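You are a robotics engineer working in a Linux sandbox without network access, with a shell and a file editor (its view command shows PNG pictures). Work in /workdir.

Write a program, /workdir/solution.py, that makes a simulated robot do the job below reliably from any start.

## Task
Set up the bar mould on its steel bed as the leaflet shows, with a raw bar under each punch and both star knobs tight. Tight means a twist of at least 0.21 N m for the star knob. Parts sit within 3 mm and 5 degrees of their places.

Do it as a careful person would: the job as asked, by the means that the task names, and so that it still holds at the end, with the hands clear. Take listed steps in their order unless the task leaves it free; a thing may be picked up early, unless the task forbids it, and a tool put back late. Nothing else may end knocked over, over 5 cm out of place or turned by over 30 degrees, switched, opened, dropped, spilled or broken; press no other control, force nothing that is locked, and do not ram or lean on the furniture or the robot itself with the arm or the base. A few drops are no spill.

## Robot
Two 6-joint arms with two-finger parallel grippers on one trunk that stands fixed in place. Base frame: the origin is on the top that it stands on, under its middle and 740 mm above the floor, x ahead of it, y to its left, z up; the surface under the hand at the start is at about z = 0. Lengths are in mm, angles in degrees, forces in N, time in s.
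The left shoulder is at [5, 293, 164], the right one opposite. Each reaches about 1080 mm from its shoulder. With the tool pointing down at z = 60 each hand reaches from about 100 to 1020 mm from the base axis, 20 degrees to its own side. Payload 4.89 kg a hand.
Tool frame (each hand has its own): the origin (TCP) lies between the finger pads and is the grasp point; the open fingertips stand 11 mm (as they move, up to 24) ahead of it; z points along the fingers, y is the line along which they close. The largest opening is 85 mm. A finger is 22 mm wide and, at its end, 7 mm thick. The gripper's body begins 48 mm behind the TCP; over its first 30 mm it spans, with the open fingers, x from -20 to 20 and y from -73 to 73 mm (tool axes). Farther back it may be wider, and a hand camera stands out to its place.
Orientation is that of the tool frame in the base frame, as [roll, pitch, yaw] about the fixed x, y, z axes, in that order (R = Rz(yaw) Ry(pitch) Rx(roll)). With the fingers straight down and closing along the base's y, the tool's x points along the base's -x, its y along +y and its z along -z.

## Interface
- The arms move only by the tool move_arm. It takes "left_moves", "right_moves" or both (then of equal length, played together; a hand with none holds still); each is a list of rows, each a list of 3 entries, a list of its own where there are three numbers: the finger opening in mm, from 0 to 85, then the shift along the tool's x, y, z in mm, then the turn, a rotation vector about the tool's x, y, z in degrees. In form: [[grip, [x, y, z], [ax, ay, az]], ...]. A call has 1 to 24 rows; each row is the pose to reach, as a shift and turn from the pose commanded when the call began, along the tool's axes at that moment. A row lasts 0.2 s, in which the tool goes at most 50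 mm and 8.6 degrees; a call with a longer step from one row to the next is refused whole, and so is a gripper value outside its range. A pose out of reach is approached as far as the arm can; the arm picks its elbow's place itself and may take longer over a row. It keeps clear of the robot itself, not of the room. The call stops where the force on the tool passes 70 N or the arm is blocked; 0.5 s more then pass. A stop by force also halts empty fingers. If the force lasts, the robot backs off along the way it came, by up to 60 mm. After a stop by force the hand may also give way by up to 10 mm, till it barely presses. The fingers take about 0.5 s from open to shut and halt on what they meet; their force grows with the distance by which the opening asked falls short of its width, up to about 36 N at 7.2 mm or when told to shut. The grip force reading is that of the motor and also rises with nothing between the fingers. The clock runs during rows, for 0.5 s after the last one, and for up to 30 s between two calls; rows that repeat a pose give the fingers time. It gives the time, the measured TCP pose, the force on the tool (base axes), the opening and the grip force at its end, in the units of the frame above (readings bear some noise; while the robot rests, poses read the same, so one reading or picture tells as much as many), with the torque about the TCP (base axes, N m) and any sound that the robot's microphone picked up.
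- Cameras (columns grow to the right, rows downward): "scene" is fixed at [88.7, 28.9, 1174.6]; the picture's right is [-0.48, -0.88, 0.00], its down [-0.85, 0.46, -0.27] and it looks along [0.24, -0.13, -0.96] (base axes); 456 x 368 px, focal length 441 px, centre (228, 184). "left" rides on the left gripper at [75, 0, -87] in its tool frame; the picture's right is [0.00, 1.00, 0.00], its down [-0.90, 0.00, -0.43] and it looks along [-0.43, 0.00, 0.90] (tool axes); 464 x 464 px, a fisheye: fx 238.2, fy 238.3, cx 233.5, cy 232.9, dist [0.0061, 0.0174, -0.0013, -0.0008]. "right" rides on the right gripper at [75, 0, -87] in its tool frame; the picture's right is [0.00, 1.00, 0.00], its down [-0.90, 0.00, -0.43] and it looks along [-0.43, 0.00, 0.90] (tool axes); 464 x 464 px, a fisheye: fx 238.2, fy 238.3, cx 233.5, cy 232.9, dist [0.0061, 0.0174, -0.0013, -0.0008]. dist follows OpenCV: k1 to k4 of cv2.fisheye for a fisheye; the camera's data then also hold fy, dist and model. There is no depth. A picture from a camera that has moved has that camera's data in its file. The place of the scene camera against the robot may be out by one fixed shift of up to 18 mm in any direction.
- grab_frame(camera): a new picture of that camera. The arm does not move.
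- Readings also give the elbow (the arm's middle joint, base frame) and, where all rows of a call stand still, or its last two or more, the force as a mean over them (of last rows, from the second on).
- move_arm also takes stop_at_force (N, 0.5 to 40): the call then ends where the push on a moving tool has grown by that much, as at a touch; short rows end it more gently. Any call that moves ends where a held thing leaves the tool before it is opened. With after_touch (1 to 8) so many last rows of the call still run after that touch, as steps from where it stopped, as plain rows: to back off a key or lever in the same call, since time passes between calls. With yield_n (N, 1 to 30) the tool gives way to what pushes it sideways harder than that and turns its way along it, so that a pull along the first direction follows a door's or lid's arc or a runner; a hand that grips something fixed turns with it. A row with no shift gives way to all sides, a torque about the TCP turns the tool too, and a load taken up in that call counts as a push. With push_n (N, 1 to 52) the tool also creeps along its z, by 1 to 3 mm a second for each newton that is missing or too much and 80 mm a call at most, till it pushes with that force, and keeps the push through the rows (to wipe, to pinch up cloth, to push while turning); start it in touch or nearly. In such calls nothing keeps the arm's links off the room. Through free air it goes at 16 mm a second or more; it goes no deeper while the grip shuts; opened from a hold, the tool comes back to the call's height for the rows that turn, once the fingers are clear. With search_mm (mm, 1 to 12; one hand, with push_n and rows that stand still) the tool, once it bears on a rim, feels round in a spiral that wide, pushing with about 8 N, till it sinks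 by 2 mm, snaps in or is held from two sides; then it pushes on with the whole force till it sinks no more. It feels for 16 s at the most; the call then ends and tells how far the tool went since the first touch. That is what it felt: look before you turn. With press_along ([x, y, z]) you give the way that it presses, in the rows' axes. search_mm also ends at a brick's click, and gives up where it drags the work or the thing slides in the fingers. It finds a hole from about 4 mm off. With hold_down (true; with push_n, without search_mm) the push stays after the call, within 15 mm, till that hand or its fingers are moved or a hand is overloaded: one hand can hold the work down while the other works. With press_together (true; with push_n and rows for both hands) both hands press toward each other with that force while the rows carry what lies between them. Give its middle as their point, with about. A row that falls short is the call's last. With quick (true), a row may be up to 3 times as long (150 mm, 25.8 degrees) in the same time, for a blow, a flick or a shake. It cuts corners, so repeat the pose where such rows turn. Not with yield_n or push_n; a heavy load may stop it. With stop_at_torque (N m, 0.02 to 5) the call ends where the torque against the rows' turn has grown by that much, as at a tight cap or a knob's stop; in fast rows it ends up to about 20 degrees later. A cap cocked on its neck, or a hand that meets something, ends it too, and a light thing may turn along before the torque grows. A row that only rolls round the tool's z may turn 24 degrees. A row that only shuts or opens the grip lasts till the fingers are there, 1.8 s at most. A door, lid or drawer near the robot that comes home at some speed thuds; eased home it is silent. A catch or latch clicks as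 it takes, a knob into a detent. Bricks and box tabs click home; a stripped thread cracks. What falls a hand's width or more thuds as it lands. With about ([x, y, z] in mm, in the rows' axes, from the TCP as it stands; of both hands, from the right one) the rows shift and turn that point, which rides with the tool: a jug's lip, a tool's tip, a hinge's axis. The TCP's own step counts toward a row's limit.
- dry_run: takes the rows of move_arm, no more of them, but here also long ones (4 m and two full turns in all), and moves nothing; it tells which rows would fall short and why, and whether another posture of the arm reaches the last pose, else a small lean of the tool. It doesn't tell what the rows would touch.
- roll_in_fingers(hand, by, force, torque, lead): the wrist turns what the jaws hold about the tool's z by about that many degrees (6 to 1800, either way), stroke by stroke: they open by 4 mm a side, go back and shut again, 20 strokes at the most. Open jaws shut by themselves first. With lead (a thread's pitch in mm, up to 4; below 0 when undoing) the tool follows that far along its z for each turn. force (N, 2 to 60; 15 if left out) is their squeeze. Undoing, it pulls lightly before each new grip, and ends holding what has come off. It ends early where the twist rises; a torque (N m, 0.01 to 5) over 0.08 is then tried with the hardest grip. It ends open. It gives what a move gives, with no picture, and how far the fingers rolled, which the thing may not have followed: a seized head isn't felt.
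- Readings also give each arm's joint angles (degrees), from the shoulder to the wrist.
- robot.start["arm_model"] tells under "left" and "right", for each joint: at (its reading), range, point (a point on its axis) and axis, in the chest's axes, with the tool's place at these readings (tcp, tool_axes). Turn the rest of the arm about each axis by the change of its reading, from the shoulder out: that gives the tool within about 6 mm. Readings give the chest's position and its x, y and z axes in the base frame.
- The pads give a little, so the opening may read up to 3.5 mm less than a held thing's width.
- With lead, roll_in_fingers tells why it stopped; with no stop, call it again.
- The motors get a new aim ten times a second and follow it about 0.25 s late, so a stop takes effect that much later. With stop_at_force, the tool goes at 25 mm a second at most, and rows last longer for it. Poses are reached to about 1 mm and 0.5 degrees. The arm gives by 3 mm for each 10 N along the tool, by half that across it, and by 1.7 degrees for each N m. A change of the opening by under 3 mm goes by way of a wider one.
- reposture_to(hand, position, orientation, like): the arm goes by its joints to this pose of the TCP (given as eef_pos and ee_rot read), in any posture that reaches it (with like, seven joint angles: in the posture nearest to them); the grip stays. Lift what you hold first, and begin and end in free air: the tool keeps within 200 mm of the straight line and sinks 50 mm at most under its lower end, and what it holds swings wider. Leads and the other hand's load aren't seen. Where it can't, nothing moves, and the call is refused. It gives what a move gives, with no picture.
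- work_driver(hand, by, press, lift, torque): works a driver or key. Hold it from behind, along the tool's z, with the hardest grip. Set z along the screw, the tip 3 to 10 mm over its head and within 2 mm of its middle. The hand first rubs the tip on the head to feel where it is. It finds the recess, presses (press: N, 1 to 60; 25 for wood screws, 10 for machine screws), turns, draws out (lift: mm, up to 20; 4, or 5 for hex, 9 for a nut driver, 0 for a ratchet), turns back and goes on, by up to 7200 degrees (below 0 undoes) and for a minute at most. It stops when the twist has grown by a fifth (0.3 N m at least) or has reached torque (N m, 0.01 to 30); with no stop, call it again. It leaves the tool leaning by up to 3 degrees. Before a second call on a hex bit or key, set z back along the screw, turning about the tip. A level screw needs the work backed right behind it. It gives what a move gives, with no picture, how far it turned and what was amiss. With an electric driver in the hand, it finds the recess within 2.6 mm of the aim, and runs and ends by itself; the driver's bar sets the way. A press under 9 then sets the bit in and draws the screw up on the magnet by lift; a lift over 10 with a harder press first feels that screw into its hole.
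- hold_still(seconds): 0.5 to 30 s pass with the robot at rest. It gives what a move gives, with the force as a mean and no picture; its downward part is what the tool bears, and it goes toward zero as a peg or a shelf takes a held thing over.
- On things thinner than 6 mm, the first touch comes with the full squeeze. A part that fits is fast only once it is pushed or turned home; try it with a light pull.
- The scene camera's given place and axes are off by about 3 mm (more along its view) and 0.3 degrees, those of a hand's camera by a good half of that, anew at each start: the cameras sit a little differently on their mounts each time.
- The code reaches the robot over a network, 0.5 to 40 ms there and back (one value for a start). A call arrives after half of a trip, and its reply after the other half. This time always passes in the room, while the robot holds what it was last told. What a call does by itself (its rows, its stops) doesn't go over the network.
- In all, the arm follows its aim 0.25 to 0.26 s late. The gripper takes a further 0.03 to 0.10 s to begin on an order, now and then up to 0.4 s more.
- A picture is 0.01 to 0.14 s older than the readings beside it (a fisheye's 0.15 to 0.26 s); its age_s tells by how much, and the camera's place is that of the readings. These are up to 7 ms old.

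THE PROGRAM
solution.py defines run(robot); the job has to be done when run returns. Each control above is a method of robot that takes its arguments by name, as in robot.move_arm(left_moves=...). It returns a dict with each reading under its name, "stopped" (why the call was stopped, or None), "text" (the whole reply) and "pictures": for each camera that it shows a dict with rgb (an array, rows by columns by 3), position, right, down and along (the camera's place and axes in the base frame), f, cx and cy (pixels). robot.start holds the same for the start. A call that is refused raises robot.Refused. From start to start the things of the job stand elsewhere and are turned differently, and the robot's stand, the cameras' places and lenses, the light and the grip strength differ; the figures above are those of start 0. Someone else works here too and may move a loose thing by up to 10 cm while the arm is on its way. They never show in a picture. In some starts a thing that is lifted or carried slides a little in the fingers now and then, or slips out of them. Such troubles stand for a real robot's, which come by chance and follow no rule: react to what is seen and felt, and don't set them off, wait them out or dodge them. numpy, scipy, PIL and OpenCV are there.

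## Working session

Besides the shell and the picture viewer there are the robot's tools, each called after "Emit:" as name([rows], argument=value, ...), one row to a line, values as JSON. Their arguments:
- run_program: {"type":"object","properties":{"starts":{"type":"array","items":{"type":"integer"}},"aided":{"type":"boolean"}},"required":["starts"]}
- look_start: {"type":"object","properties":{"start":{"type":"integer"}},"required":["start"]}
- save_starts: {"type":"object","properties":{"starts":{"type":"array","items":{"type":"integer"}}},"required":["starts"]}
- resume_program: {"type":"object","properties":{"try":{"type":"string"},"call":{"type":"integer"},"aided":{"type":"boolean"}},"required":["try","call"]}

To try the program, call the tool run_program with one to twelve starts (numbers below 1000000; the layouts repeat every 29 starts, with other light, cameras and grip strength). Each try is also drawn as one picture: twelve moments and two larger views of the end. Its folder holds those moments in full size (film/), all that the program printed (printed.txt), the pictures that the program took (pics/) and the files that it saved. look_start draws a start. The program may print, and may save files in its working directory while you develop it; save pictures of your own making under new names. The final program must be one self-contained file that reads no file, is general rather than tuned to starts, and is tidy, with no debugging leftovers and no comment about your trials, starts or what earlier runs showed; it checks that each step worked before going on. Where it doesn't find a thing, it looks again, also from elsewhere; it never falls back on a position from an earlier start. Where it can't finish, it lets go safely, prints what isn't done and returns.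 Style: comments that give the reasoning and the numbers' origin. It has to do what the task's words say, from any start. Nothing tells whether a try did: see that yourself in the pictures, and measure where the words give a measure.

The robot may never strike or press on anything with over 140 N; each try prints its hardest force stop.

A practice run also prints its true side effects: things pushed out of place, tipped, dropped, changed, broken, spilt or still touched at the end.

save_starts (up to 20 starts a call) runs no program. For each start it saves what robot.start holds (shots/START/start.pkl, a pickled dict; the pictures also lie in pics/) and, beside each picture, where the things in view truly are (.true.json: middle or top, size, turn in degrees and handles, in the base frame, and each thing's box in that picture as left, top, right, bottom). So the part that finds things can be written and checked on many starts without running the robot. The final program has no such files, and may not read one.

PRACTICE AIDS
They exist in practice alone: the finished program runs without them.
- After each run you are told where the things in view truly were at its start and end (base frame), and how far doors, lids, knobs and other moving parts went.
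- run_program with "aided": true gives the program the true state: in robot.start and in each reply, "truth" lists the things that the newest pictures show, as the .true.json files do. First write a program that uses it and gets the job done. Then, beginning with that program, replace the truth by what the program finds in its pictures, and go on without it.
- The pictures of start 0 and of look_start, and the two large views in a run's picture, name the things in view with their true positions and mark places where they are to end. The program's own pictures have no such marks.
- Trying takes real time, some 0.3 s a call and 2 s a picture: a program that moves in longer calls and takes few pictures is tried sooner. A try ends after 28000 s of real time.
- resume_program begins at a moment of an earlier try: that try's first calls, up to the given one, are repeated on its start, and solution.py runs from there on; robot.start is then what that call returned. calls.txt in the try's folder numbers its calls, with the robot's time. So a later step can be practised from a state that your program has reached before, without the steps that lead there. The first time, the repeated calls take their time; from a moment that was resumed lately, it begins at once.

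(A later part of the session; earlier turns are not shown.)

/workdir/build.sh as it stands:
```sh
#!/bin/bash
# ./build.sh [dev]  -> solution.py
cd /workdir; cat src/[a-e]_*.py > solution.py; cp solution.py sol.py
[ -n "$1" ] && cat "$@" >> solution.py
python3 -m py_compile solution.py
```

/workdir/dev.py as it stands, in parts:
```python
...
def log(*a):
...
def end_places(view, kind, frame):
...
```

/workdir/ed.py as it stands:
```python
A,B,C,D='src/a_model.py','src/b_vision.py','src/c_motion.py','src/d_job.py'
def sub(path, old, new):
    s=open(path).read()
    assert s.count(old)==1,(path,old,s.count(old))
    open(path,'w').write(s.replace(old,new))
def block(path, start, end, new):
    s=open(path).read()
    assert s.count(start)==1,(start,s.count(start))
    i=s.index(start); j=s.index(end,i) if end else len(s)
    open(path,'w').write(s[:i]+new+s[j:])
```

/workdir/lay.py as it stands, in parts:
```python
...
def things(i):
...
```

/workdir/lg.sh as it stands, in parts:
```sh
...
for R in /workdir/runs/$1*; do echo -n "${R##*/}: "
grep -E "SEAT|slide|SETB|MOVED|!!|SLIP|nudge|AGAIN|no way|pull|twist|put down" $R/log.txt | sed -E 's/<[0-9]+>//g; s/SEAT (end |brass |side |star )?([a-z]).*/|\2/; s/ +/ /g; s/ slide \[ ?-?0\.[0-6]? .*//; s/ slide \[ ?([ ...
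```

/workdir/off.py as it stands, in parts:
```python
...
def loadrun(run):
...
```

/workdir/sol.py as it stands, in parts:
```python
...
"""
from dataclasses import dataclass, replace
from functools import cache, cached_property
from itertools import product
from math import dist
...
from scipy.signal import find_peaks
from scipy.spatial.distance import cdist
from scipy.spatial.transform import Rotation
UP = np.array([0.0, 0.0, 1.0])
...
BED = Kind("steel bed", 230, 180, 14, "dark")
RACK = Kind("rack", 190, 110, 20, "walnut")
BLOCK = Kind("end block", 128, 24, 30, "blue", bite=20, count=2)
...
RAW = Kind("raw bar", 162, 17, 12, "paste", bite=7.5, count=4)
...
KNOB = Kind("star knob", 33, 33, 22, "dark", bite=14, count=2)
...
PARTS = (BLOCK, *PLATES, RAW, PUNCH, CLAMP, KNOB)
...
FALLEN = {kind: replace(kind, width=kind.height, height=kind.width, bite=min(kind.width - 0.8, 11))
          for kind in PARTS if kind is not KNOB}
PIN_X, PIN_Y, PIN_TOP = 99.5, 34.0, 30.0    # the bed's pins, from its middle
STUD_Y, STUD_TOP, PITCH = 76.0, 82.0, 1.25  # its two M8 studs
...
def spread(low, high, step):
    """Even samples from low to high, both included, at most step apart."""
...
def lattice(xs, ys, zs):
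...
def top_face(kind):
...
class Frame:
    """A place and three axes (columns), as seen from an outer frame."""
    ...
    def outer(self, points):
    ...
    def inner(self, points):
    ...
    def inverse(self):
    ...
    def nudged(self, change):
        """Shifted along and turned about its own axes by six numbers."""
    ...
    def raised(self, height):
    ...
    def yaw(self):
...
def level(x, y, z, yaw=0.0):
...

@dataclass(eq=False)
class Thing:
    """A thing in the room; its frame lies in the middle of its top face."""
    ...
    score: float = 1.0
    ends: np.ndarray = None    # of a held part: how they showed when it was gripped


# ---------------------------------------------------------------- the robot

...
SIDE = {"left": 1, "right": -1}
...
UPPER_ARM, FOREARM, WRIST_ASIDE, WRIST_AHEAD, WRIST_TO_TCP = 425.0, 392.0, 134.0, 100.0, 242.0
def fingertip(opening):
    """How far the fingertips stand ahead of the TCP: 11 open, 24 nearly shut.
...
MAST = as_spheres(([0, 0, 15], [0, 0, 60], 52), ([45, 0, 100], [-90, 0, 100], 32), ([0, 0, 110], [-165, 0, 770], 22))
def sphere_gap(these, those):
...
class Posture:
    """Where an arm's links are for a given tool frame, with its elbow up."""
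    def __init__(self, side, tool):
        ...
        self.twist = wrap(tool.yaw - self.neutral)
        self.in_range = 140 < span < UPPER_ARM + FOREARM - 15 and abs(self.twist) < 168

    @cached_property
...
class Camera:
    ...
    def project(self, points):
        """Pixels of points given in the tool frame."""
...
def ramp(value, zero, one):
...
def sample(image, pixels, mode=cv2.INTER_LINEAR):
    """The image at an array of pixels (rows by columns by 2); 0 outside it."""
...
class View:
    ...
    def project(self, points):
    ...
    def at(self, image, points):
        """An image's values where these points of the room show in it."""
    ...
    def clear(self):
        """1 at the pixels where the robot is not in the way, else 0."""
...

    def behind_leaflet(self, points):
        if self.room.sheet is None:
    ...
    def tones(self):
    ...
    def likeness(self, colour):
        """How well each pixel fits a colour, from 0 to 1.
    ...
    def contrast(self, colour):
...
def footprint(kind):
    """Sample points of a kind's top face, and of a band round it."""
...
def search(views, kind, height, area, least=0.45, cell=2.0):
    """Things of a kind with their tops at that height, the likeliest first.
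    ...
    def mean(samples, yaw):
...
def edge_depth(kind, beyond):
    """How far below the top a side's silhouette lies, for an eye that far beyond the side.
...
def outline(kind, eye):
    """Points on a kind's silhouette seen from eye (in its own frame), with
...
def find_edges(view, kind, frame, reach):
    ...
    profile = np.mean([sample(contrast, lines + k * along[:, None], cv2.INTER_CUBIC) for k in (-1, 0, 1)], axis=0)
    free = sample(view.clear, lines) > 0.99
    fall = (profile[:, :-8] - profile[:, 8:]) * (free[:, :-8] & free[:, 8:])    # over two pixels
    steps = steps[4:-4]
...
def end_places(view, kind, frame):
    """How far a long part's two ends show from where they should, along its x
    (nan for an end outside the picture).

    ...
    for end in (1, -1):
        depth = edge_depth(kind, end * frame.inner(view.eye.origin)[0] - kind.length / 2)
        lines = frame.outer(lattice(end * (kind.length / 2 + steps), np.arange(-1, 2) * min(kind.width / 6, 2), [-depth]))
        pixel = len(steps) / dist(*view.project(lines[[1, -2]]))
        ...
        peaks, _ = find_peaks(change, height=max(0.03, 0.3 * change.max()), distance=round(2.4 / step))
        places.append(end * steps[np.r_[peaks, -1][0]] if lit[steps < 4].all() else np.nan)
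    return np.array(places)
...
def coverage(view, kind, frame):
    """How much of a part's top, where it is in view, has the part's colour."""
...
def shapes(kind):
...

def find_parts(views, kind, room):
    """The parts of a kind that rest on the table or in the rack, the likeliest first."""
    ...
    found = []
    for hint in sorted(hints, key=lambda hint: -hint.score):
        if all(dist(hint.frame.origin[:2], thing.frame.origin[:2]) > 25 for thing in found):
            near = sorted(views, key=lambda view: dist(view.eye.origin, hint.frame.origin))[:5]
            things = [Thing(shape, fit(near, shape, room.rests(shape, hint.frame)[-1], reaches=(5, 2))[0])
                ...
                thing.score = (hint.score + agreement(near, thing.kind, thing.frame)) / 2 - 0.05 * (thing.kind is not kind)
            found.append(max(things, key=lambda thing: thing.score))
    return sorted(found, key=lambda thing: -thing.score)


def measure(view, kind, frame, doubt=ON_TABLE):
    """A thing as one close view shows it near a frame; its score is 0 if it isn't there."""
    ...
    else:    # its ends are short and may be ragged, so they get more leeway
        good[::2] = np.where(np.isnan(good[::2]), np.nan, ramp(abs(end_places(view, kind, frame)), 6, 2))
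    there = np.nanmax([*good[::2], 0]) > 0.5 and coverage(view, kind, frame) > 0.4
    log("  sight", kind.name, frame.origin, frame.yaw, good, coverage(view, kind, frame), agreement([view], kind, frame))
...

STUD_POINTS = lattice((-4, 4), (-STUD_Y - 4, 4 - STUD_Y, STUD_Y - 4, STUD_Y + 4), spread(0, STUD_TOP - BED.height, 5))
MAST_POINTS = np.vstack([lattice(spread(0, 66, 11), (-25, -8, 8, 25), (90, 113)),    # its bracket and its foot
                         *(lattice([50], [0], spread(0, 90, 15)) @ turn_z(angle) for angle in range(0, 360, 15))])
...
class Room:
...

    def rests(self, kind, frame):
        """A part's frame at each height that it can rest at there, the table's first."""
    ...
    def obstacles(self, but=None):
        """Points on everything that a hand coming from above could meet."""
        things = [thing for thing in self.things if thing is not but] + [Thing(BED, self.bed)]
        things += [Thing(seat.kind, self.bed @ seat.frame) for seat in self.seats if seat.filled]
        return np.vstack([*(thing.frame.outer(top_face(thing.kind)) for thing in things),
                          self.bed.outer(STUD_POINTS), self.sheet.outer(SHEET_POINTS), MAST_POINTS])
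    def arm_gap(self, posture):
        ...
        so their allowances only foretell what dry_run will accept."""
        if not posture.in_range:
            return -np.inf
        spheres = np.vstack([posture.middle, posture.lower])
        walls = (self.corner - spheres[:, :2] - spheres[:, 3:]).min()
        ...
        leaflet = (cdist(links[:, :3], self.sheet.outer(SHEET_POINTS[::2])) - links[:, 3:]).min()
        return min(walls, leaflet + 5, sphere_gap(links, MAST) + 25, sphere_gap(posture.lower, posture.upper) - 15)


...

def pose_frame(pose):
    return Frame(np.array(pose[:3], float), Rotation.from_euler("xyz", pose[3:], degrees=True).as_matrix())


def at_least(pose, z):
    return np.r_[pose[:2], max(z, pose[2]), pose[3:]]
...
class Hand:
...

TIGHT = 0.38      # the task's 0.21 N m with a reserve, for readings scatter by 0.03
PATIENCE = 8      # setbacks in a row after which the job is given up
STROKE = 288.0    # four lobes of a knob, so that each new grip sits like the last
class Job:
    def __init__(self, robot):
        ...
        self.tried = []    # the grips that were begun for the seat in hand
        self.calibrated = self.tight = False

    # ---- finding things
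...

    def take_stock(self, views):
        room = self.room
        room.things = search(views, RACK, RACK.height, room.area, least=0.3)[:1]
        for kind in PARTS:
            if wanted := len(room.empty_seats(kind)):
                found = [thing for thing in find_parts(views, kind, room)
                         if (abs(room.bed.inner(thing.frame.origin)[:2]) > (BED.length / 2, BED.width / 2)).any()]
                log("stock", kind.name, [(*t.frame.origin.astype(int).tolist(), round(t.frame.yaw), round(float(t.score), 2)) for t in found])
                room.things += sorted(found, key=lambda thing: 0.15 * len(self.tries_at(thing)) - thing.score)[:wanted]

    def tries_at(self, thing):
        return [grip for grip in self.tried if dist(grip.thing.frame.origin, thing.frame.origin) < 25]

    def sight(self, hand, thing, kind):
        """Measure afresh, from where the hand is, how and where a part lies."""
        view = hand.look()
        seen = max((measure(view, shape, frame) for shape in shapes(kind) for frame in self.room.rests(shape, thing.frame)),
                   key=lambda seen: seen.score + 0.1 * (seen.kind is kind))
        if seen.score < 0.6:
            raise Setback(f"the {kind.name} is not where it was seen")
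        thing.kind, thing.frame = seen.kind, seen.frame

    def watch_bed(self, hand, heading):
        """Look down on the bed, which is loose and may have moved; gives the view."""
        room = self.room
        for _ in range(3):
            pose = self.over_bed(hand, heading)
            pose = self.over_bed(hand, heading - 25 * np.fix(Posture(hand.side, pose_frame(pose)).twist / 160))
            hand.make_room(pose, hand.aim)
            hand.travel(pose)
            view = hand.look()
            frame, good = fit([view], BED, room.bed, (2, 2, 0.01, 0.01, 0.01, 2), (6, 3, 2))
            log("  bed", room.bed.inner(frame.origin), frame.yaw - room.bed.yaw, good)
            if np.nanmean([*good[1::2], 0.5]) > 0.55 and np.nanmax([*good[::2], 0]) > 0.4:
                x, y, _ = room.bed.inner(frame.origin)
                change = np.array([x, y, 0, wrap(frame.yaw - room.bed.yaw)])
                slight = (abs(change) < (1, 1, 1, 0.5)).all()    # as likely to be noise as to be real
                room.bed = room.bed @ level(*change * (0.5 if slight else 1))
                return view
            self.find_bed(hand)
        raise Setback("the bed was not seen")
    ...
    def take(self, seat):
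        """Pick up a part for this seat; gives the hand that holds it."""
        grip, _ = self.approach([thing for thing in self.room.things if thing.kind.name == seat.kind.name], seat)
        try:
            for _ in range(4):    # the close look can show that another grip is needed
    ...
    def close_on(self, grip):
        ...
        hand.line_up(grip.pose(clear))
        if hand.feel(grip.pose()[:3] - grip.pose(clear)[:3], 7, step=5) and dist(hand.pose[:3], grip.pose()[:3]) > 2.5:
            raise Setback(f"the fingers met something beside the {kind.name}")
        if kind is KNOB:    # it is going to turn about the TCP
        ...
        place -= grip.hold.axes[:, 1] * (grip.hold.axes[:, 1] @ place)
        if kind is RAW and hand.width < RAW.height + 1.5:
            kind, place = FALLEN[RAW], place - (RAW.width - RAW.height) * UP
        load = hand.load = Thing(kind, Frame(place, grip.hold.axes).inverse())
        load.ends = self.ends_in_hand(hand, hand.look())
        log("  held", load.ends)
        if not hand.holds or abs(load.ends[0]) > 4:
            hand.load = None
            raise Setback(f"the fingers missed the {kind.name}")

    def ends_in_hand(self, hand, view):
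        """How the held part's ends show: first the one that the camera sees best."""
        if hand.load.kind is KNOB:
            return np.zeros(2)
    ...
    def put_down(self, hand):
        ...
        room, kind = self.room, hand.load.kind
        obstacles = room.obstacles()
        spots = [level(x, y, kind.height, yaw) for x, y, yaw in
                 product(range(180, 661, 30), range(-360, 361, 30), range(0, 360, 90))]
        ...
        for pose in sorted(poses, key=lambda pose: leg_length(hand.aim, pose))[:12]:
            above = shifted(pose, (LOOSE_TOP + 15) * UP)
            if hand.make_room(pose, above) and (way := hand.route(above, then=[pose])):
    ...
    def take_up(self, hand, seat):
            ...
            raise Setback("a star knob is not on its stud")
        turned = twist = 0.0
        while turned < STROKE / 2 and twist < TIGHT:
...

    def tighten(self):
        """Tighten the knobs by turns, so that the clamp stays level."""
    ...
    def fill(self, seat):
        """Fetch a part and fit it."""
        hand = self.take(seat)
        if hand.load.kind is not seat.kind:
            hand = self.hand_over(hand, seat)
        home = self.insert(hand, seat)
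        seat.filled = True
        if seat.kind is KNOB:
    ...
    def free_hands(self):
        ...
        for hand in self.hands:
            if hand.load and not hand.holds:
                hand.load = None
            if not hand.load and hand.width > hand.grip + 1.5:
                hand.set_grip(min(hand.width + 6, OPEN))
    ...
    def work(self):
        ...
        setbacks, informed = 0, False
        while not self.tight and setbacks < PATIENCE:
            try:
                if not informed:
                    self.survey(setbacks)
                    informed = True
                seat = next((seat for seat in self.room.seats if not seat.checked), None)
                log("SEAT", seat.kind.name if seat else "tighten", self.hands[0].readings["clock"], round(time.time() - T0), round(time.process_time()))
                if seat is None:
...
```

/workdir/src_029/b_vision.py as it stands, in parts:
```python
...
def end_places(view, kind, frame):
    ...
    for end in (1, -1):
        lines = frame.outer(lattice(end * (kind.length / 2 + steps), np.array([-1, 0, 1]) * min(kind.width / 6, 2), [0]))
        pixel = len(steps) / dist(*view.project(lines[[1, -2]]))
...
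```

View /workdir/v/m.png

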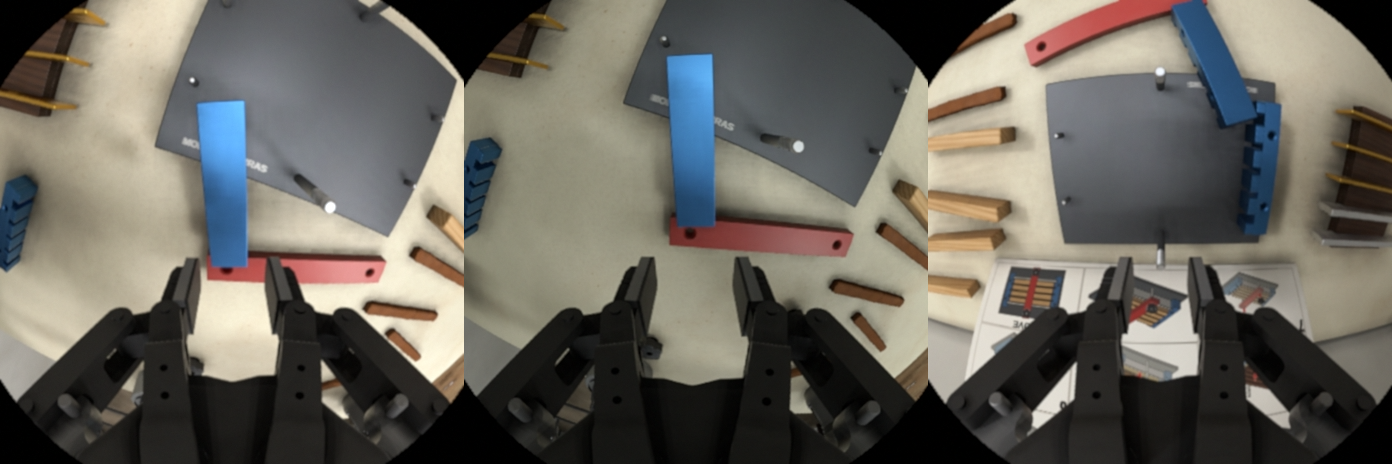

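```bash
cd /workdir && for R in runs/0[123]*; do [ -f $R/log.txt ] && awk -v r=${R##*/} '/  grip /{n++; g=$0} /SLIP/{s=$0} /slipped out/{sub(/.*\] \[/,"[",g); print r, "lift#" n, $3,$4, substr(g,1,24), substr(s,1,70); s=""}' $R/log.txt; done | sed -E 's/ +/ /g'; echo; for R in runs/02[89]* runs/030*; do awk -v r=${R##*/} '/  grip /{n++} END{printf "%s:%d ", r, n}' $R/log.txt; done; echo; grep -h "left the tool" runs/030*/calls.txt | head -2 | cut -c1-400;  python3 - <<'EOF'
from off import *
room,V=loadrun('030_start31')
v=V[21]
fr=level(42,277.3,30,90.5)
for z in (0,):
    pts=fr.outer(lattice(-(64+np.arange(-6,20,1.5)),[0],[z]))
    print(v.at(v.likeness('blue'),pts)); print(v.at(v.contrast('blue'),pts)); print(v.at(v.tones[2]-v.tones[1],pts))
EOF
```

```text
019_start0 lift#7 side wall [495.37 202.4 48.48 18 
019_start0 lift#8 side wall [495.13 192.27 48.48 18 
028_start0 lift#16 punch slipped [ 405.74 -337.71 45.39 
028_start4 lift#12 punch slipped [ 399.08 -222.93 45.39 
029_start11 lift#2 end block [212.42 301.02 34.13 18 SLIP 35 -> [212. 302. 110.] 2.20 
029_start12 lift#1 end block [178.62 103.62 34.13 18 SLIP 109 -> [230. 73. 121.] 2.80 stopped in row 12 
029_start9 lift#4 brass divider [369.94 265.28 48.39 18 SLIP 49 -> [370. 266. 123.] 2.20 
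030_start15 lift#1 end block [277.74 74.99 34.13 18 SLIP 109 -> [398. -24. 157.] 2.50 stopped in row 10 
030_start19 lift#2 end block [267.97 270.74 34.13 18 SLIP 109 -> [332. 142. 134.] 2.90 stopped in row 12 
030_start20 lift#4 brass divider [354.48 122.08 48.39 18 SLIP 49 -> [354. 122. 123.] 2.40 stopped in row 8 (

028_start0:18 028_start1:15 028_start3:20 028_start4:19 029_start10:0 029_start11:20 029_start12:17 029_start2:1 029_start6:20 029_start7:19 029_start8:19 029_start9:19 030_start13:20 030_start15:10 030_start18:18 030_start19:20 030_start20:21 030_start21:19 030_start23:20 030_start24:18 030_start26:1 030_start28:19 030_start31:8 030_start39:18 
[1.   1.   1.   1.   1.   0.69 0.15 0.04 0.03 0.   0.   0.   0.   0.   0.   0.   0.   0.  ]
[ 0.36  0.35  0.36  0.36  0.31  0.19  0.14  0.13  0.12  0.07  0.02 -0.   -0.01 -0.01 -0.01 -0.01 -0.01 -0.01]
[ 1.23  1.22  1.24  1.2   0.98  0.63  0.49  0.45  0.45  0.25  0.05 -0.01 -0.02 -0.02 -0.02 -0.02 -0.03 -0.03]
```

```bash
cd /workdir && tail -12 runs/030_start31/log.txt | cut -c1-420 | head -8; cat > fake.py <<'EOF'
from off import *
class FakeRobot:
    class Refused(Exception): pass
    def dry_run(self,**k): return {'text':''}
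def fakejob(room,V):
    job=Job.__new__(Job); job.robot=FakeRobot(); job.room=room; job.tried=[]; job.upset=False; rd={}
    job.hands=[]
    for n in SIDE:
        h=Hand.__new__(Hand); h.name,h.side,h.robot,h.readings,h.room=n,SIDE[n],job.robot,rd,room
        h.load=None; h.grip=85; h.parks=[downward(430, 300 * h.side, 520, 180), downward(150, 10 * h.side, 650, 180)]
        def play(poses,h=h,**o):
            h.aim=np.array(poses[-1],float); rd[h.name+'_eef_pos']=h.aim[:3]; rd[h.name+'_ee_rot']=h.aim[3:]; rd[h.name+'_width']=h.load.kind.width if h.load else h.grip; rd['stopped']=None
        h.play=play; h.aim_samples=1; play([h.parks[0]]); job.hands.append(h)
    job.hands[0].other,job.hands[1].other=job.hands[::-1]
    return job
EOF
python3 - <<'EOF'
from fake import *
room,V=loadrun('030_start31')
job=fakejob(room,V); sol.log=lambda *a:None; job.take_stock(V[:8]); sol.log=print
room.things=[t for t in room.things if t.kind.name!='end block']; room.seats[0].filled=True
h=job.hands[0]
hold=level(0,0,0,0).nudged([-30,0,11*np.sin(np.radians(40))-14,0,-40,0])@FINGERS_DOWN.raised(fingertip(24))
print(hold.origin)
h.load=Thing(BLOCK,hold.inverse())
h.play([h.pose_of(room.bed@room.seats[1].frame@hold.raised(70))]); print(h.aim, h.gap(h.aim,room.obstacles(),h.other.posture))
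job.put_down(h)
EOF
```

```text
   dry right [ 429.98 -299.99  520.06  180.02    0.    179.99] [[42.0, 210.0, 111.0, 180.0, -15.0, 90.0], [42.0, 210.0, 36.0, 180.0, -15.0, 90.0]] right hand would fall short: row 4 (row 4: the arm would meet the robot's body; short by 11.0 mm and 0.0 degrees; no clear posture reaches the last pose from here; it does with the tool turned by [0.0, 14.0, 4.0] degrees about the base axes)
   dry right [ 429.98 -299.99  520.06  180.02    0.    179.99] [[42.0, 264.0, 111.0, 180.0, -30.0, 90.0], [42.0, 264.0, 36.0, 180.0, -30.0, 90.0]] right hand would fall short: row 4 (row 4: the arm would meet the robot's body; short by 37.0 mm and 0.0 degrees; no clear posture reaches the last pose from here; it does with the tool turned by [0.0, 13.0, 8.0] degrees about the base axes)
<139>  sight end block [ 41.4  276.44  30.  ] 90.09 [nan  1.  1.  1.] 0.97 0.87
  sight end block [ 41.69 275.83  24.  ] 86.38 [ nan 0.36 1.   0.32] 0.97 0.20
  grip left [-45.51   0.    11.56] [ 41.47 230.93  41.56 180.   -40.    90.09] 36 868.00
  closed 23.80 34.6 [-0.37  0.67  0.54  0.    0.   -0.09]
<140>  held [-0.4  0.2]
<141>  bed [-0.11 -0.2   0.  ] -0.10 [1.   1.   1.   0.96]
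[-45.51   0.    11.56]
[345.12 -67.65 125.56 180.   -40.    -0.24] 30.0
  put down [225.51 210.    41.56 180.   -40.   180.  ] [ 0.  0. -3.  0.  0.  0.]
```

```bash
cd /workdir && tail -5 runs/030_start31/log.txt | cut -c1-300; tail -6 runs/030_start31/calls.txt | cut -c1-200; grep -E "stock" runs/030_start31/log.txt | tail -7 | sed -E 's/<[0-9]+>//g' | cut -c1-250; python3 - <<'EOF'
from fake import *
room,V=loadrun('030_start31')
job=fakejob(room,V); sol.log=lambda *a:None; job.take_stock(V[:8]); sol.log=print
room.things=[t for t in room.things if t.kind.name!='end block']; room.seats[0].filled=True
h=job.hands[0]
hold=level(0,0,0,0).nudged([-30,0,11*np.sin(np.radians(40))-14,0,-40,0])@FINGERS_DOWN.raised(fingertip(24))
h.load=Thing(BLOCK,hold.inverse())
h.play([h.pose_of(V[142].tool)]); print(h.aim, h.gap(h.aim,room.obstacles(),h.other.posture), Posture(1,h.tool).twist)
job.free_hands()
EOF
```

```text
<141>  bed [-0.11 -0.2   0.  ] -0.10 [1.   1.   1.   0.96]
<142>  slide [-3.6  2.2] 24.30
SETBACK the end block slid in the fingers
SETBACK there is no free place for the end block
SEAT DONE 892.40 715
596 886.8 s move_arm
597 886.8 s grab_frame
598 888.6 s move_arm
599 889.9 s move_arm
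600 891.2 s move_arm
601 892.4 s move_arm
stock end block [(39, 280, 30, 89, 0.52)]
stock brass divider [(362, 304, 38, 80, 0.64), (324, 311, 38, 80, 0.63), (286, 317, 38, 80, 0.58)]
stock side wall [(399, 297, 37, 80, 0.64), (521, 349, 29, 89, 0.58)]
stock raw bar [(306, -218, 11, 90, 0.57), (251, -285, 12, 94, 0.51), (139, -99, 11, 98, 0.51), (198, -233, 11, 84, 0.5)]
stock punch [(400, -268, 32, 92, 0.77), (600, -327, 32, 169, 0.77), (452, -265, 32, 88, 0.75), (350, -250, 32, 85, 0.75)]
stock clamp bar [(145, 40, 14, 178, 0.65)]
stock star knob [(48, -269, 22, -9, 0.83), (229, 129, 22, -19, 0.82), (86, -337, 22, 0, 0.28), (76, 329, 22, 0, 0.27)]
[343.9 -63.5  91.6 182.3 -40.3   0.3] 30.0 -119.40318437112158
  put down [225.51 210.    41.56 180.   -40.   180.  ] [ 0.  0. -3.  0.  0.  0.]
```

```bash
cd /workdir && python3 - <<'EOF'
from fake import *
room,V=loadrun('030_start31')
job=fakejob(room,V); sol.log=lambda *a:None; job.take_stock(V[117:137]); sol.log=print
room.things=[t for t in room.things if t.kind.name!='end block']; room.seats[0].filled=True
print([(t.kind.name,t.frame.origin.round(),round(t.frame.yaw)) for t in room.things[:1]])
h=job.hands[0]
hold=level(0,0,0,0).nudged([-30,0,11*np.sin(np.radians(40))-14,0,-40,0])@FINGERS_DOWN.raised(fingertip(24))
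h.load=Thing(BLOCK,hold.inverse())
h.play([h.pose_of(V[142].tool)])
for i in range(139,143): print(h.pose_of(V[i].tool))
r=h.route
def route(g,**k):
    w=r(g,**k); print(g,h.gap(g,room.obstacles(),h.other.posture),bool(w)); return None
h.route=route
m=h.make_room
def mr(*p):
    x=m(*p); print('room',x,end=' '); return x
h.make_room=mr
job.free_hands()
EOF
```

```text
[('rack', array([364., 304.,  20.]), 170)]
[ 42.9 231.  116.3 179.9 -39.8  90.5]
[ 41.1 231.6  42.1 180.  -40.   90. ]
[351.5  27.8 158.2 180.2   0.1  -0.1]
[343.9 -63.5  91.6 182.3 -40.3   0.3]
room True [225.51 210.    96.56 180.   -40.   180.  ] 30.0 TrueTraceback (most recent call last):
  File "<stdin>", line 19, in <module>
  File "/workdir/sol.py", line 1547, in free_hands
    self.put_down(hand)
    ~~~~~~~~~~~~~^^^^^^
  File "/workdir/sol.py", line 1352, in put_down
    raise Setback(f"there is no free place for the {kind.name}")
sol.Setback: there is no free place for the end block
```

```bash
cd /workdir && python3 - <<'EOF'
from ed import *
# ---- model
sub(A,'''    ends: np.ndarray = None    # of a held part: how they showed when it was gripped
''','''    astray: bool = False       # it has fallen onto something else
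    ends: np.ndarray = None    # of a held part: how they showed when it was gripped
''')
sub(A,'''        self.in_range = 140 < span < UPPER_ARM + FOREARM - 15 and abs(self.twist) < 168
''','''        # How far it is from being folded up, stretched out or at the wrist's stop.
        self.leeway = min(span - 125, UPPER_ARM + FOREARM - span, 3 * (172 - abs(self.twist)))
''')
sub(C,'''        if not posture.in_range:
            return -np.inf
''','''        if posture.leeway < 0:
            return posture.leeway
''')
sub(C,'''        return min(walls, leaflet + 5, sphere_gap(links, MAST) + 25, sphere_gap(posture.lower, posture.upper) - 15)
''','''        return min(posture.leeway, walls, leaflet + 5, sphere_gap(links, MAST) + 25,
                   sphere_gap(posture.lower, posture.upper) - 15)
''')
sub(C,'''STUD_POINTS = lattice((-4, 4), (-STUD_Y - 4, 4 - STUD_Y, STUD_Y - 4, STUD_Y + 4), spread(0, STUD_TOP - BED.height, 5))
''','''STUD_POINTS = np.vstack([
    lattice((-4, 4), (-STUD_Y - 4, 4 - STUD_Y, STUD_Y - 4, STUD_Y + 4), spread(0, STUD_TOP - BED.height, 5)),
    lattice((-PIN_X, PIN_X), (-PIN_Y - 3, 3 - PIN_Y, PIN_Y - 3, PIN_Y + 3), [PIN_TOP - BED.height])])
''')
# ---- vision
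sub(A,'''from dataclasses import''','''from copy import copy
from dataclasses import''')
sub(B,'''    def behind_leaflet(self, points):''','''    def without(self, things):
        """The same view with these things masked out."""
        view = copy(self)
        view.clear = self.clear.copy()
        for thing in things:
            kind = thing.kind
            top = top_face(replace(kind, length=kind.length + 4, width=kind.width + 3))
            pixels = self.project(thing.frame.outer(np.vstack([top, top - kind.height * UP])))
            cv2.fillConvexPoly(view.clear, cv2.convexHull(pixels.round().astype(np.int32)), 0)
        return view

    def behind_leaflet(self, points):''')
sub(B,'''    free = sample(view.clear, lines) > 0.99
''','''    if kind in PARTS:    # an end's face may lie in the shade, so the foot of the fall counts there
        low, high = profile.min(axis=1, keepdims=True), profile.max(axis=1, keepdims=True)
        faces = (sides % 2 == 0) & (points[:, 2] == -kind.height)
        profile[faces] = np.minimum(profile, low + 0.4 * (high - low))[faces]
    free = sample(view.clear, lines) > 0.99
''')
sub(B,'''    (nan for an end outside the picture).''','''    (nan for an end that is out of the picture or shows its face).''')
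sub(B,'''        depth = edge_depth(kind, end * frame.inner(view.eye.origin)[0] - kind.length / 2)
''','''        face = edge_depth(kind, end * frame.inner(view.eye.origin)[0] - kind.length / 2 - 3)
''')
sub(B,'min(kind.width / 6, 2), [-depth]))','min(kind.width / 6, 2), [0]))')
sub(B,'''if lit[steps < 4].all() else''','''if lit[steps < 4].all() and not face else''')
sub(B,'''        good[::2] = np.where(np.isnan(good[::2]), np.nan, ramp(abs(end_places(view, kind, frame)), 6, 2))
''','''        ends = ramp(abs(end_places(view, kind, frame)), 6, 2)
        good[::2] = np.where(np.isnan(good[::2] + ends), good[::2], ends)
''')
sub(B,'''def measure(view''','''def fill_scores(views, charts, kind, poses):
    """For many poses of a long part at once: the share of it that has its colour
    in the views' charts, less the same share of a band round its silhouette."""
    face, band = footprint(kind)
    body = np.vstack([face, face[::2] * [1, 0, 0] - kind.height / 2 * UP])
    outward = np.sign(band) * (abs(band) > (kind.length / 2, kind.width / 2, 1))
    axes = Rotation.from_euler("xyz", poses[:, 3:], degrees=True).as_matrix()
    votes = weights = 0
    for view, chart in zip(views, charts):
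        eye = (view.eye.origin - poses[:, None, :3]) @ axes
        depth = kind.height * (((eye - band) * outward).sum(axis=2, keepdims=True) > 0)
        points = np.hstack([np.broadcast_to(body, (len(poses), *body.shape)), band - depth * UP])
        pixels = view.project(points @ axes.transpose(0, 2, 1) + poses[:, None, :3])
        weight = sample(view.clear, pixels)
        votes, weights = votes + weight * sample(chart, pixels), weights + weight
    share = votes / (weights + 0.3)
    return share[:, :len(body)].mean(axis=1) - 0.7 * share[:, len(body):].mean(axis=1)


def home_in(views, kind, frame):
    """A long part in whatever pose near a frame: poses are scattered round
    the best ones so far, ever more narrowly."""
    charts, chance = [view.likeness(kind.colour) for view in views], np.random.default_rng(0)
    best, scatter = np.array([[*frame.origin, 0, 0, frame.yaw]] * 25), np.array([12, 12, 14, 25, 12, 6])
    for step in range(14):
        poses = np.vstack([best, np.tile(best, (12, 1)) + 0.8 ** step * scatter * chance.normal(size=(300, 6))])
        poses[:, 3] = np.clip(poses[:, 3], -50, 50)    # beyond, another face is its top
        scores = fill_scores(views, charts, kind, poses)
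        best = poses[np.argsort(-scores)[:len(best)]]
    return Thing(kind, pose_frame(best[0]), scores.max())


def nearest(views, frame, count=5):
    return sorted(views, key=lambda view: dist(view.eye.origin, frame.origin))[:count]


def find_stray(views, kind, room):
    """Roughly where a dropped part lies, at any height up to the mould's top."""
    hints = [hint for shape in shapes(kind) for floor in range(0, 61, 12)
             for hint in search(views, shape, floor + shape.height, room.area, least=0.15)[:2]]
    found = [home_in(nearest(views, hint.frame), hint.kind, hint.frame) for hint in by_score(hints)[:4]]
    log("  stray", [(h.frame.origin.round().tolist(), round(h.frame.yaw), h.kind.width, round(float(h.score), 2)) for h in by_score(hints)[:4] + found])
    return by_score(found)[0] if found else None


def locate(views, kind, frame):
    """How a dropped part lies, from views on all its sides."""
    things = [home_in(views, shape, frame) for shape in shapes(kind)]
    for thing in things:
        log("  locate", thing.kind.width, thing.frame.origin, Rotation.from_matrix(thing.frame.axes).as_euler("xyz", degrees=True), thing.score)
        thing.frame, _ = fit(views, thing.kind, thing.frame, (2, 2, 2, 4, 2, 2), (4, 3, 2))
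        thing.score = (thing.score + agreement(views, thing.kind, thing.frame)) / 2
        log("     fit", thing.kind.width, thing.frame.origin, Rotation.from_matrix(thing.frame.axes).as_euler("xyz", degrees=True), thing.score)
    return by_score(things)[0]


def measure(view''')
sub(B,'''def find_parts(views''','''def by_score(things):
    return sorted(things, key=lambda thing: -thing.score)


def find_parts(views''')
sub(B,'sorted(hints, key=lambda hint: -hint.score)','by_score(hints)')
sub(B,'sorted(views, key=lambda view: dist(view.eye.origin, hint.frame.origin))[:5]','nearest(views, hint.frame)')
sub(B,'''            found.append(max(things, key=lambda thing: thing.score))
    return sorted(found, key=lambda thing: -thing.score)''','''            found.append(by_score(things)[0])
    return by_score(found)''')
s=open(C).read(); i=s.index('def pose_frame'); j=s.index('def at_least'); pf=s[i:j]; open(C,'w').write(s[:i]+s[j:])
sub(A,'''@dataclass(eq=False)
class Thing:''',pf.replace('def pose_frame(pose):\n','def pose_frame(pose):\n    """The frame of a pose: place, roll, pitch and yaw."""\n')+'''@dataclass(eq=False)
class Thing:''')

# ---- job
sub(D,'''TIGHT = 0.38      # the task's 0.21 N m with a reserve, for readings scatter by 0.03
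''','''TIGHT = 0.27      # the task's 0.21 N m, and twice the scatter of a reading
FIRM = 0.38       # aimed at for a reserve; a weak grip slips over the lobes before that
''')
block(D,'''        turned = twist = 0.0''','''    def tighten(''','''        twists = [0.0]
        for count in range(14):
            hand.screw(7 if count < 6 or max(twists) > TIGHT / 2 else 18, 2 * FIRM, 4)
            twists.append(hand.reading("moment")[2])
            if twists[-1] > FIRM:
                break
        log("  twist", len(twists) - 1, round(max(twists[:8]), 2), round(max(twists), 2))
        hand.set_grip(KNOB.width + 12)
        hand.rise(30)
        return max(twists[:8]) > TIGHT    # the pads creep by up to half a lobe before they hold

''')
sub(D,'''        self.calibrated = self.tight = False
''','''        self.upset = set()    # the kinds of which a part has slipped or could not be gripped
        self.calibrated = self.tight = False
''')
block(D,'    def take_stock(self','    def tries_at','''    def take_stock(self, views):
        """List the loose parts. One that has been dropped may lie anyhow, and gets a closer look."""
        room, before = self.room, self.room.things
        room.things = search(views, RACK, RACK.height, room.area, least=0.3)[:1]
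        for kind in PARTS:
            if wanted := len(room.empty_seats(kind)):
                found = [thing for thing in find_parts(views, kind, room)
                         if (abs(room.bed.inner(thing.frame.origin)[:2]) > (BED.length / 2, BED.width / 2)).any()]
                log("stock", kind.name, [(*t.frame.origin.astype(int).tolist(), round(t.frame.yaw), round(float(t.score), 2)) for t in found])
                found.sort(key=lambda thing: 0.15 * len(self.tries_at(thing)) - thing.score)
                room.things += found[:wanted]
        for kind in PARTS:
            listed = room.loose(kind)
            if kind in self.upset or (before and len(listed) < len(room.empty_seats(kind))):
                self.find_strays(views, kind, [thing for thing in listed if any(alike(thing, old) for old in before)])
        self.upset.clear()

    def find_strays(self, views, kind, unmoved):
        """Look for a kind's other loose parts in what the known ones leave free of the views."""
        room, found = self.room, []
        for _ in range(len(room.empty_seats(kind)) - len(unmoved)):
            known = unmoved + found + room.fitted(kind)
            masked = [view.without(known) for view in views]
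            if kind is KNOB or (hint := find_stray(masked, kind, room)) is None:
                break
            close = [view.without(known) for view in self.look_round(hint.frame)]
            thing = locate(nearest(masked + close, hint.frame, 6), kind, hint.frame)
            if thing.score < 0.3:
                break
            thing.astray = not alike(thing, Thing(thing.kind, room.rests(thing.kind, thing.frame)[-1]))
            log("  FOUND", thing.kind.width, thing.frame.origin.round(), thing.astray)
            found.append(thing)
        if found:
            room.things = [thing for thing in room.things if thing.kind.name != kind.name] + unmoved + found

    def look_round(self, frame):
        """Close views of a place from four sides."""
        hand, views = max(self.hands, key=lambda hand: hand.side * frame.origin[1]), []
        for x, y in ((50, 70), (-50, 70), (-50, -70), (50, -70)):
            eye = level(*frame.origin[:2], 150, frame.yaw).outer([x, y, 0])
            poses = (hand.pose_of(level(*eye, heading) @ level(-75, 0, 0) @ FINGERS_DOWN) for heading in (180, 90, 270, 0))
            if way := next(filter(None, map(hand.route, poses)), None):
                hand.go(*way)
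                views.append(hand.look())
        hand.travel(hand.parks[0])
        return views

''')
sub(D,'''                   key=lambda seen: seen.score + 0.1 * (seen.kind is kind))
''','''                   key=lambda seen: seen.score + 0.1 * (seen.kind is thing.kind))
''')
sub(D,'''        view = hand.look()
        seen = max(''','''        view = hand.look()
        if thing.astray and coverage(view, thing.kind, thing.frame) > 0.5:
            return    # one view can only confirm what several have shown
        seen = max(''')
sub(D,'''        grip, _ = self.approach([thing for thing in self.room.things if thing.kind.name == seat.kind.name], seat)
''','''        things = self.room.loose(seat.kind)
        strays = [thing for thing in things if thing.astray]    # these are in the way of others
        grip, _ = self.approach(strays or things, seat)
''')
sub(D,'''        if hand.feel(grip.pose()[:3] - grip.pose(clear)[:3], 7, step=5) and dist(hand.pose[:3], grip.pose()[:3]) > 2.5:
''','''        lowest = grip.pose(-2 if kind.height < 10 else 0)    # a flat plate is gripped right on its ground
        if hand.feel(lowest[:3] - grip.pose(clear)[:3], 7, step=5) and hand.pose[2] > grip.pose()[2] + 2.5 + 2 * thing.astray:
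''')
block(D,'''        if kind is RAW and hand.width''','''    def ends_in_hand''','''        if kind is RAW and hand.width < RAW.height + 1.5:
            kind, place = FALLEN[RAW], place - (RAW.width - RAW.height) * UP
        # One that keeps being missed is taken as it comes, to be gripped again in the open.
        load = hand.load = Thing(kind, Frame(place, grip.hold.axes).inverse(),
                                 astray=thing.astray or len(self.tries_at(thing)) > 1)
        load.ends = self.ends_in_hand(hand, hand.look())
        log("  held", load.ends)
        if not hand.holds or abs(load.ends[0]) > (12 if load.astray else 4):
            hand.load = None
            raise Setback(f"the fingers missed the {kind.name}")

''')
block(D,'''        obstacles = room.obstacles()
        spots =''','''            above = shifted(pose, (LOOSE_TOP + 15)''','''        taken = KDTree(room.obstacles()[:, :2])
        spots = [level(x, y, kind.height, yaw) for x, y, yaw in
                 product(range(150, 661, 25), range(-500, 501, 25), range(0, 360, 45))]
        # Fingers must fit beside it, and the arm over it, when it is fetched again.
        poses = [hand.pose_of(spot @ hand.load.frame.inverse()) for spot in spots
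                 if room.on_table(face := spot.outer(top_face(kind))).all() and taken.query(face[:, :2])[0].min() > 24]
        poses = (pose for pose in sorted(poses, key=lambda pose: leg_length(hand.aim, pose)) if all(
            room.arm_gap(Posture(hand.side, pose_frame(p))) > 2 * MARGIN for p in (pose, downward(*pose[:2], 30, 180))))
        for pose in islice(poses, 20):
''')
sub(A,'from itertools import product','from itertools import islice, product')
sub(A,'from scipy.spatial.distance','from scipy.spatial import KDTree\nfrom scipy.spatial.distance')
sub(D,'''        hand = self.take(seat)
        if hand.load.kind''','''        hand = self.take(seat)
        if hand.load.astray:
            self.put_down(hand)
            hand = self.take(seat)
        if hand.load.kind''')
sub(D,'''            if hand.load and not hand.holds:
                hand.load = None
''','''            if hand.load and not hand.holds:
                hand.load = None
''')
sub(D,'''                if not informed:
                    self.survey(setbacks)
                    informed = True
                seat = next((seat for seat in self.room.seats if not seat.checked), None)
''','''                if not informed:
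                    self.survey(setbacks)
                    informed = True
''')
sub(D,'''        while not self.tight and setbacks < PATIENCE:
''','''        while not self.tight and setbacks < PATIENCE:
            seat = next((seat for seat in self.room.seats if not seat.checked), None)
''')
# "upset" is simply: the kind being worked on after any setback
sub(D,'''        self.upset = set()    # the kinds of which a part has slipped or could not be gripped
''','')
sub(D,'''            listed = room.loose(kind)
            if kind in self.upset or (before and len(listed) < len(room.empty_seats(kind))):
                self.find_strays(views, kind, [thing for thing in listed if any(alike(thing, old) for old in before)])
        self.upset.clear()
''','''            self.find_strays(views, kind, [thing for thing in room.loose(kind)
                                           if not before or any(alike(thing, old) for old in before)])
''')
sub(D,'''One that has been dropped may lie anyhow, and gets a closer look.''','''One that has moved may lie anyhow, and gets a closer look.''')
sub(C,'''    def rests(self''','''    def loose(self, kind):
        return [thing for thing in self.things if thing.kind.name == kind.name]

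    def fitted(self, *kinds):
        return [Thing(seat.kind, self.bed @ seat.frame) for seat in self.seats if seat.filled and seat.kind in kinds]

    def rests(self''')
sub(C,'''        things = [thing for thing in self.things if thing is not but] + [Thing(BED, self.bed)]
        things += [Thing(seat.kind, self.bed @ seat.frame) for seat in self.seats if seat.filled]
''','''        things = [thing for thing in self.things if thing is not but] + [Thing(BED, self.bed)] + self.fitted(*PARTS)
''')
sub(A,'''# ---------------------------------------------------------------- the robot''','''def alike(one, other):
    """Whether two sightings show a part lying the same way, within a survey's scatter."""
    turn = one.frame.axes.T @ other.frame.axes
    return (one.kind is other.kind and dist(one.frame.origin, other.frame.origin) < 5
            and turn[2, 2] > 0.99 and (one.kind is KNOB or abs(turn[0, 0]) > 0.997))


# ---------------------------------------------------------------- the robot''')
EOF
./build.sh dev.py; cat > t10.py <<'EOF'
from fake import *
import vt,sys
def draw(v,t,size=200,s=2):
    im=cv2.resize(cv2.imread(v.file),None,fx=s,fy=s,interpolation=cv2.INTER_CUBIC)
    p,_,_=outline(t.kind,t.frame.inner(v.eye.origin))
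    for u in v.project(t.frame.outer(p)): cv2.circle(im,tuple(((u+.5)*s-.5).round().astype(int).tolist()),1,(0,255,0),-1)
    c=(v.project(t.frame.origin)+.5)*s
    return cv2.getRectSubPix(im,(int(size*s),int(size*s)),tuple(map(float,c)))
if __name__=='__main__':
    room,V=loadrun('030_start15')
    known=[Thing(BLOCK,level(221,239,30,161))]
    for idx in (range(18,26),range(27,44)):
        t0=time.time()
        m=[V[i].without(known) for i in idx]
        h=find_stray(m,BLOCK,room); print(time.time()-t0)
        near=nearest(m,h.frame,6)
        t=locate(near,BLOCK,h.frame); print(time.time()-t0, t.frame.outer([0,0,-t.kind.height/2]))
    vt.mont([draw(v,t,160) for v in near[:3]+[V[44]]],4)
EOF
python3 t10.py
```

```text
  stray [([344.0, 18.0, 36.0], 22, 30, 0.76), ([344.0, 18.0, 24.0], 22, 30, 0.74), ([342.0, 20.0, 30.0], 26, 24, 0.56), ([344.0, 16.0, 48.0], 26, 30, 0.54), ([344.0, 18.0, 35.0], 23, 30, 0.91), ([343.0, 18.0, 35.0], 23, 30, 0.91), ([343.0, 17.0, 41.0], 23, 24, 0.89), ([343.0, 18.0, 35.0], 23, 30, 0.92)]
9.503050327301025
  locate 24 [342.71  19.54  39.6 ] [-11.16  -8.8   24.15] 0.9008688
     fit 24 [340.45  20.4   45.53] [-12.4   -8.22  23.92] 0.5976307197861999
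  locate 30 [343.39  18.6   34.62] [-9.94 -8.68 23.59] 0.91969615
     fit 30 [342.83  16.22  40.93] [11.5  -7.07 23.39] 0.6583703972984725
12.212809801101685 [343.21  18.99  29.26]
  stray [([344.0, 18.0, 36.0], 24, 30, 0.78), ([344.0, 16.0, 24.0], 22, 30, 0.73), ([342.0, 20.0, 48.0], 22, 30, 0.56), ([344.0, 20.0, 30.0], 28, 24, 0.56), ([343.0, 17.0, 34.0], 25, 30, 0.93), ([343.0, 17.0, 35.0], 25, 30, 0.93), ([343.0, 17.0, 33.0], 25, 30, 0.93), ([340.0, 22.0, 40.0], 25, 24, 0.92)]
13.438319683074951
  locate 24 [340.55  22.07  40.13] [-32.41  -6.73  25.3 ] 0.9272534
     fit 24 [338.34  21.96  49.26] [-25.39 -13.6   26.29] 0.6177235228469541
  locate 30 [343.08  17.55  34.19] [ 0.21 -6.92 24.6 ] 0.9437521
     fit 30 [342.26  17.07  37.66] [-0.44 -5.97 24.79] 0.7621637432964818
15.57913327217102 [343.44  17.51  25.73]
```

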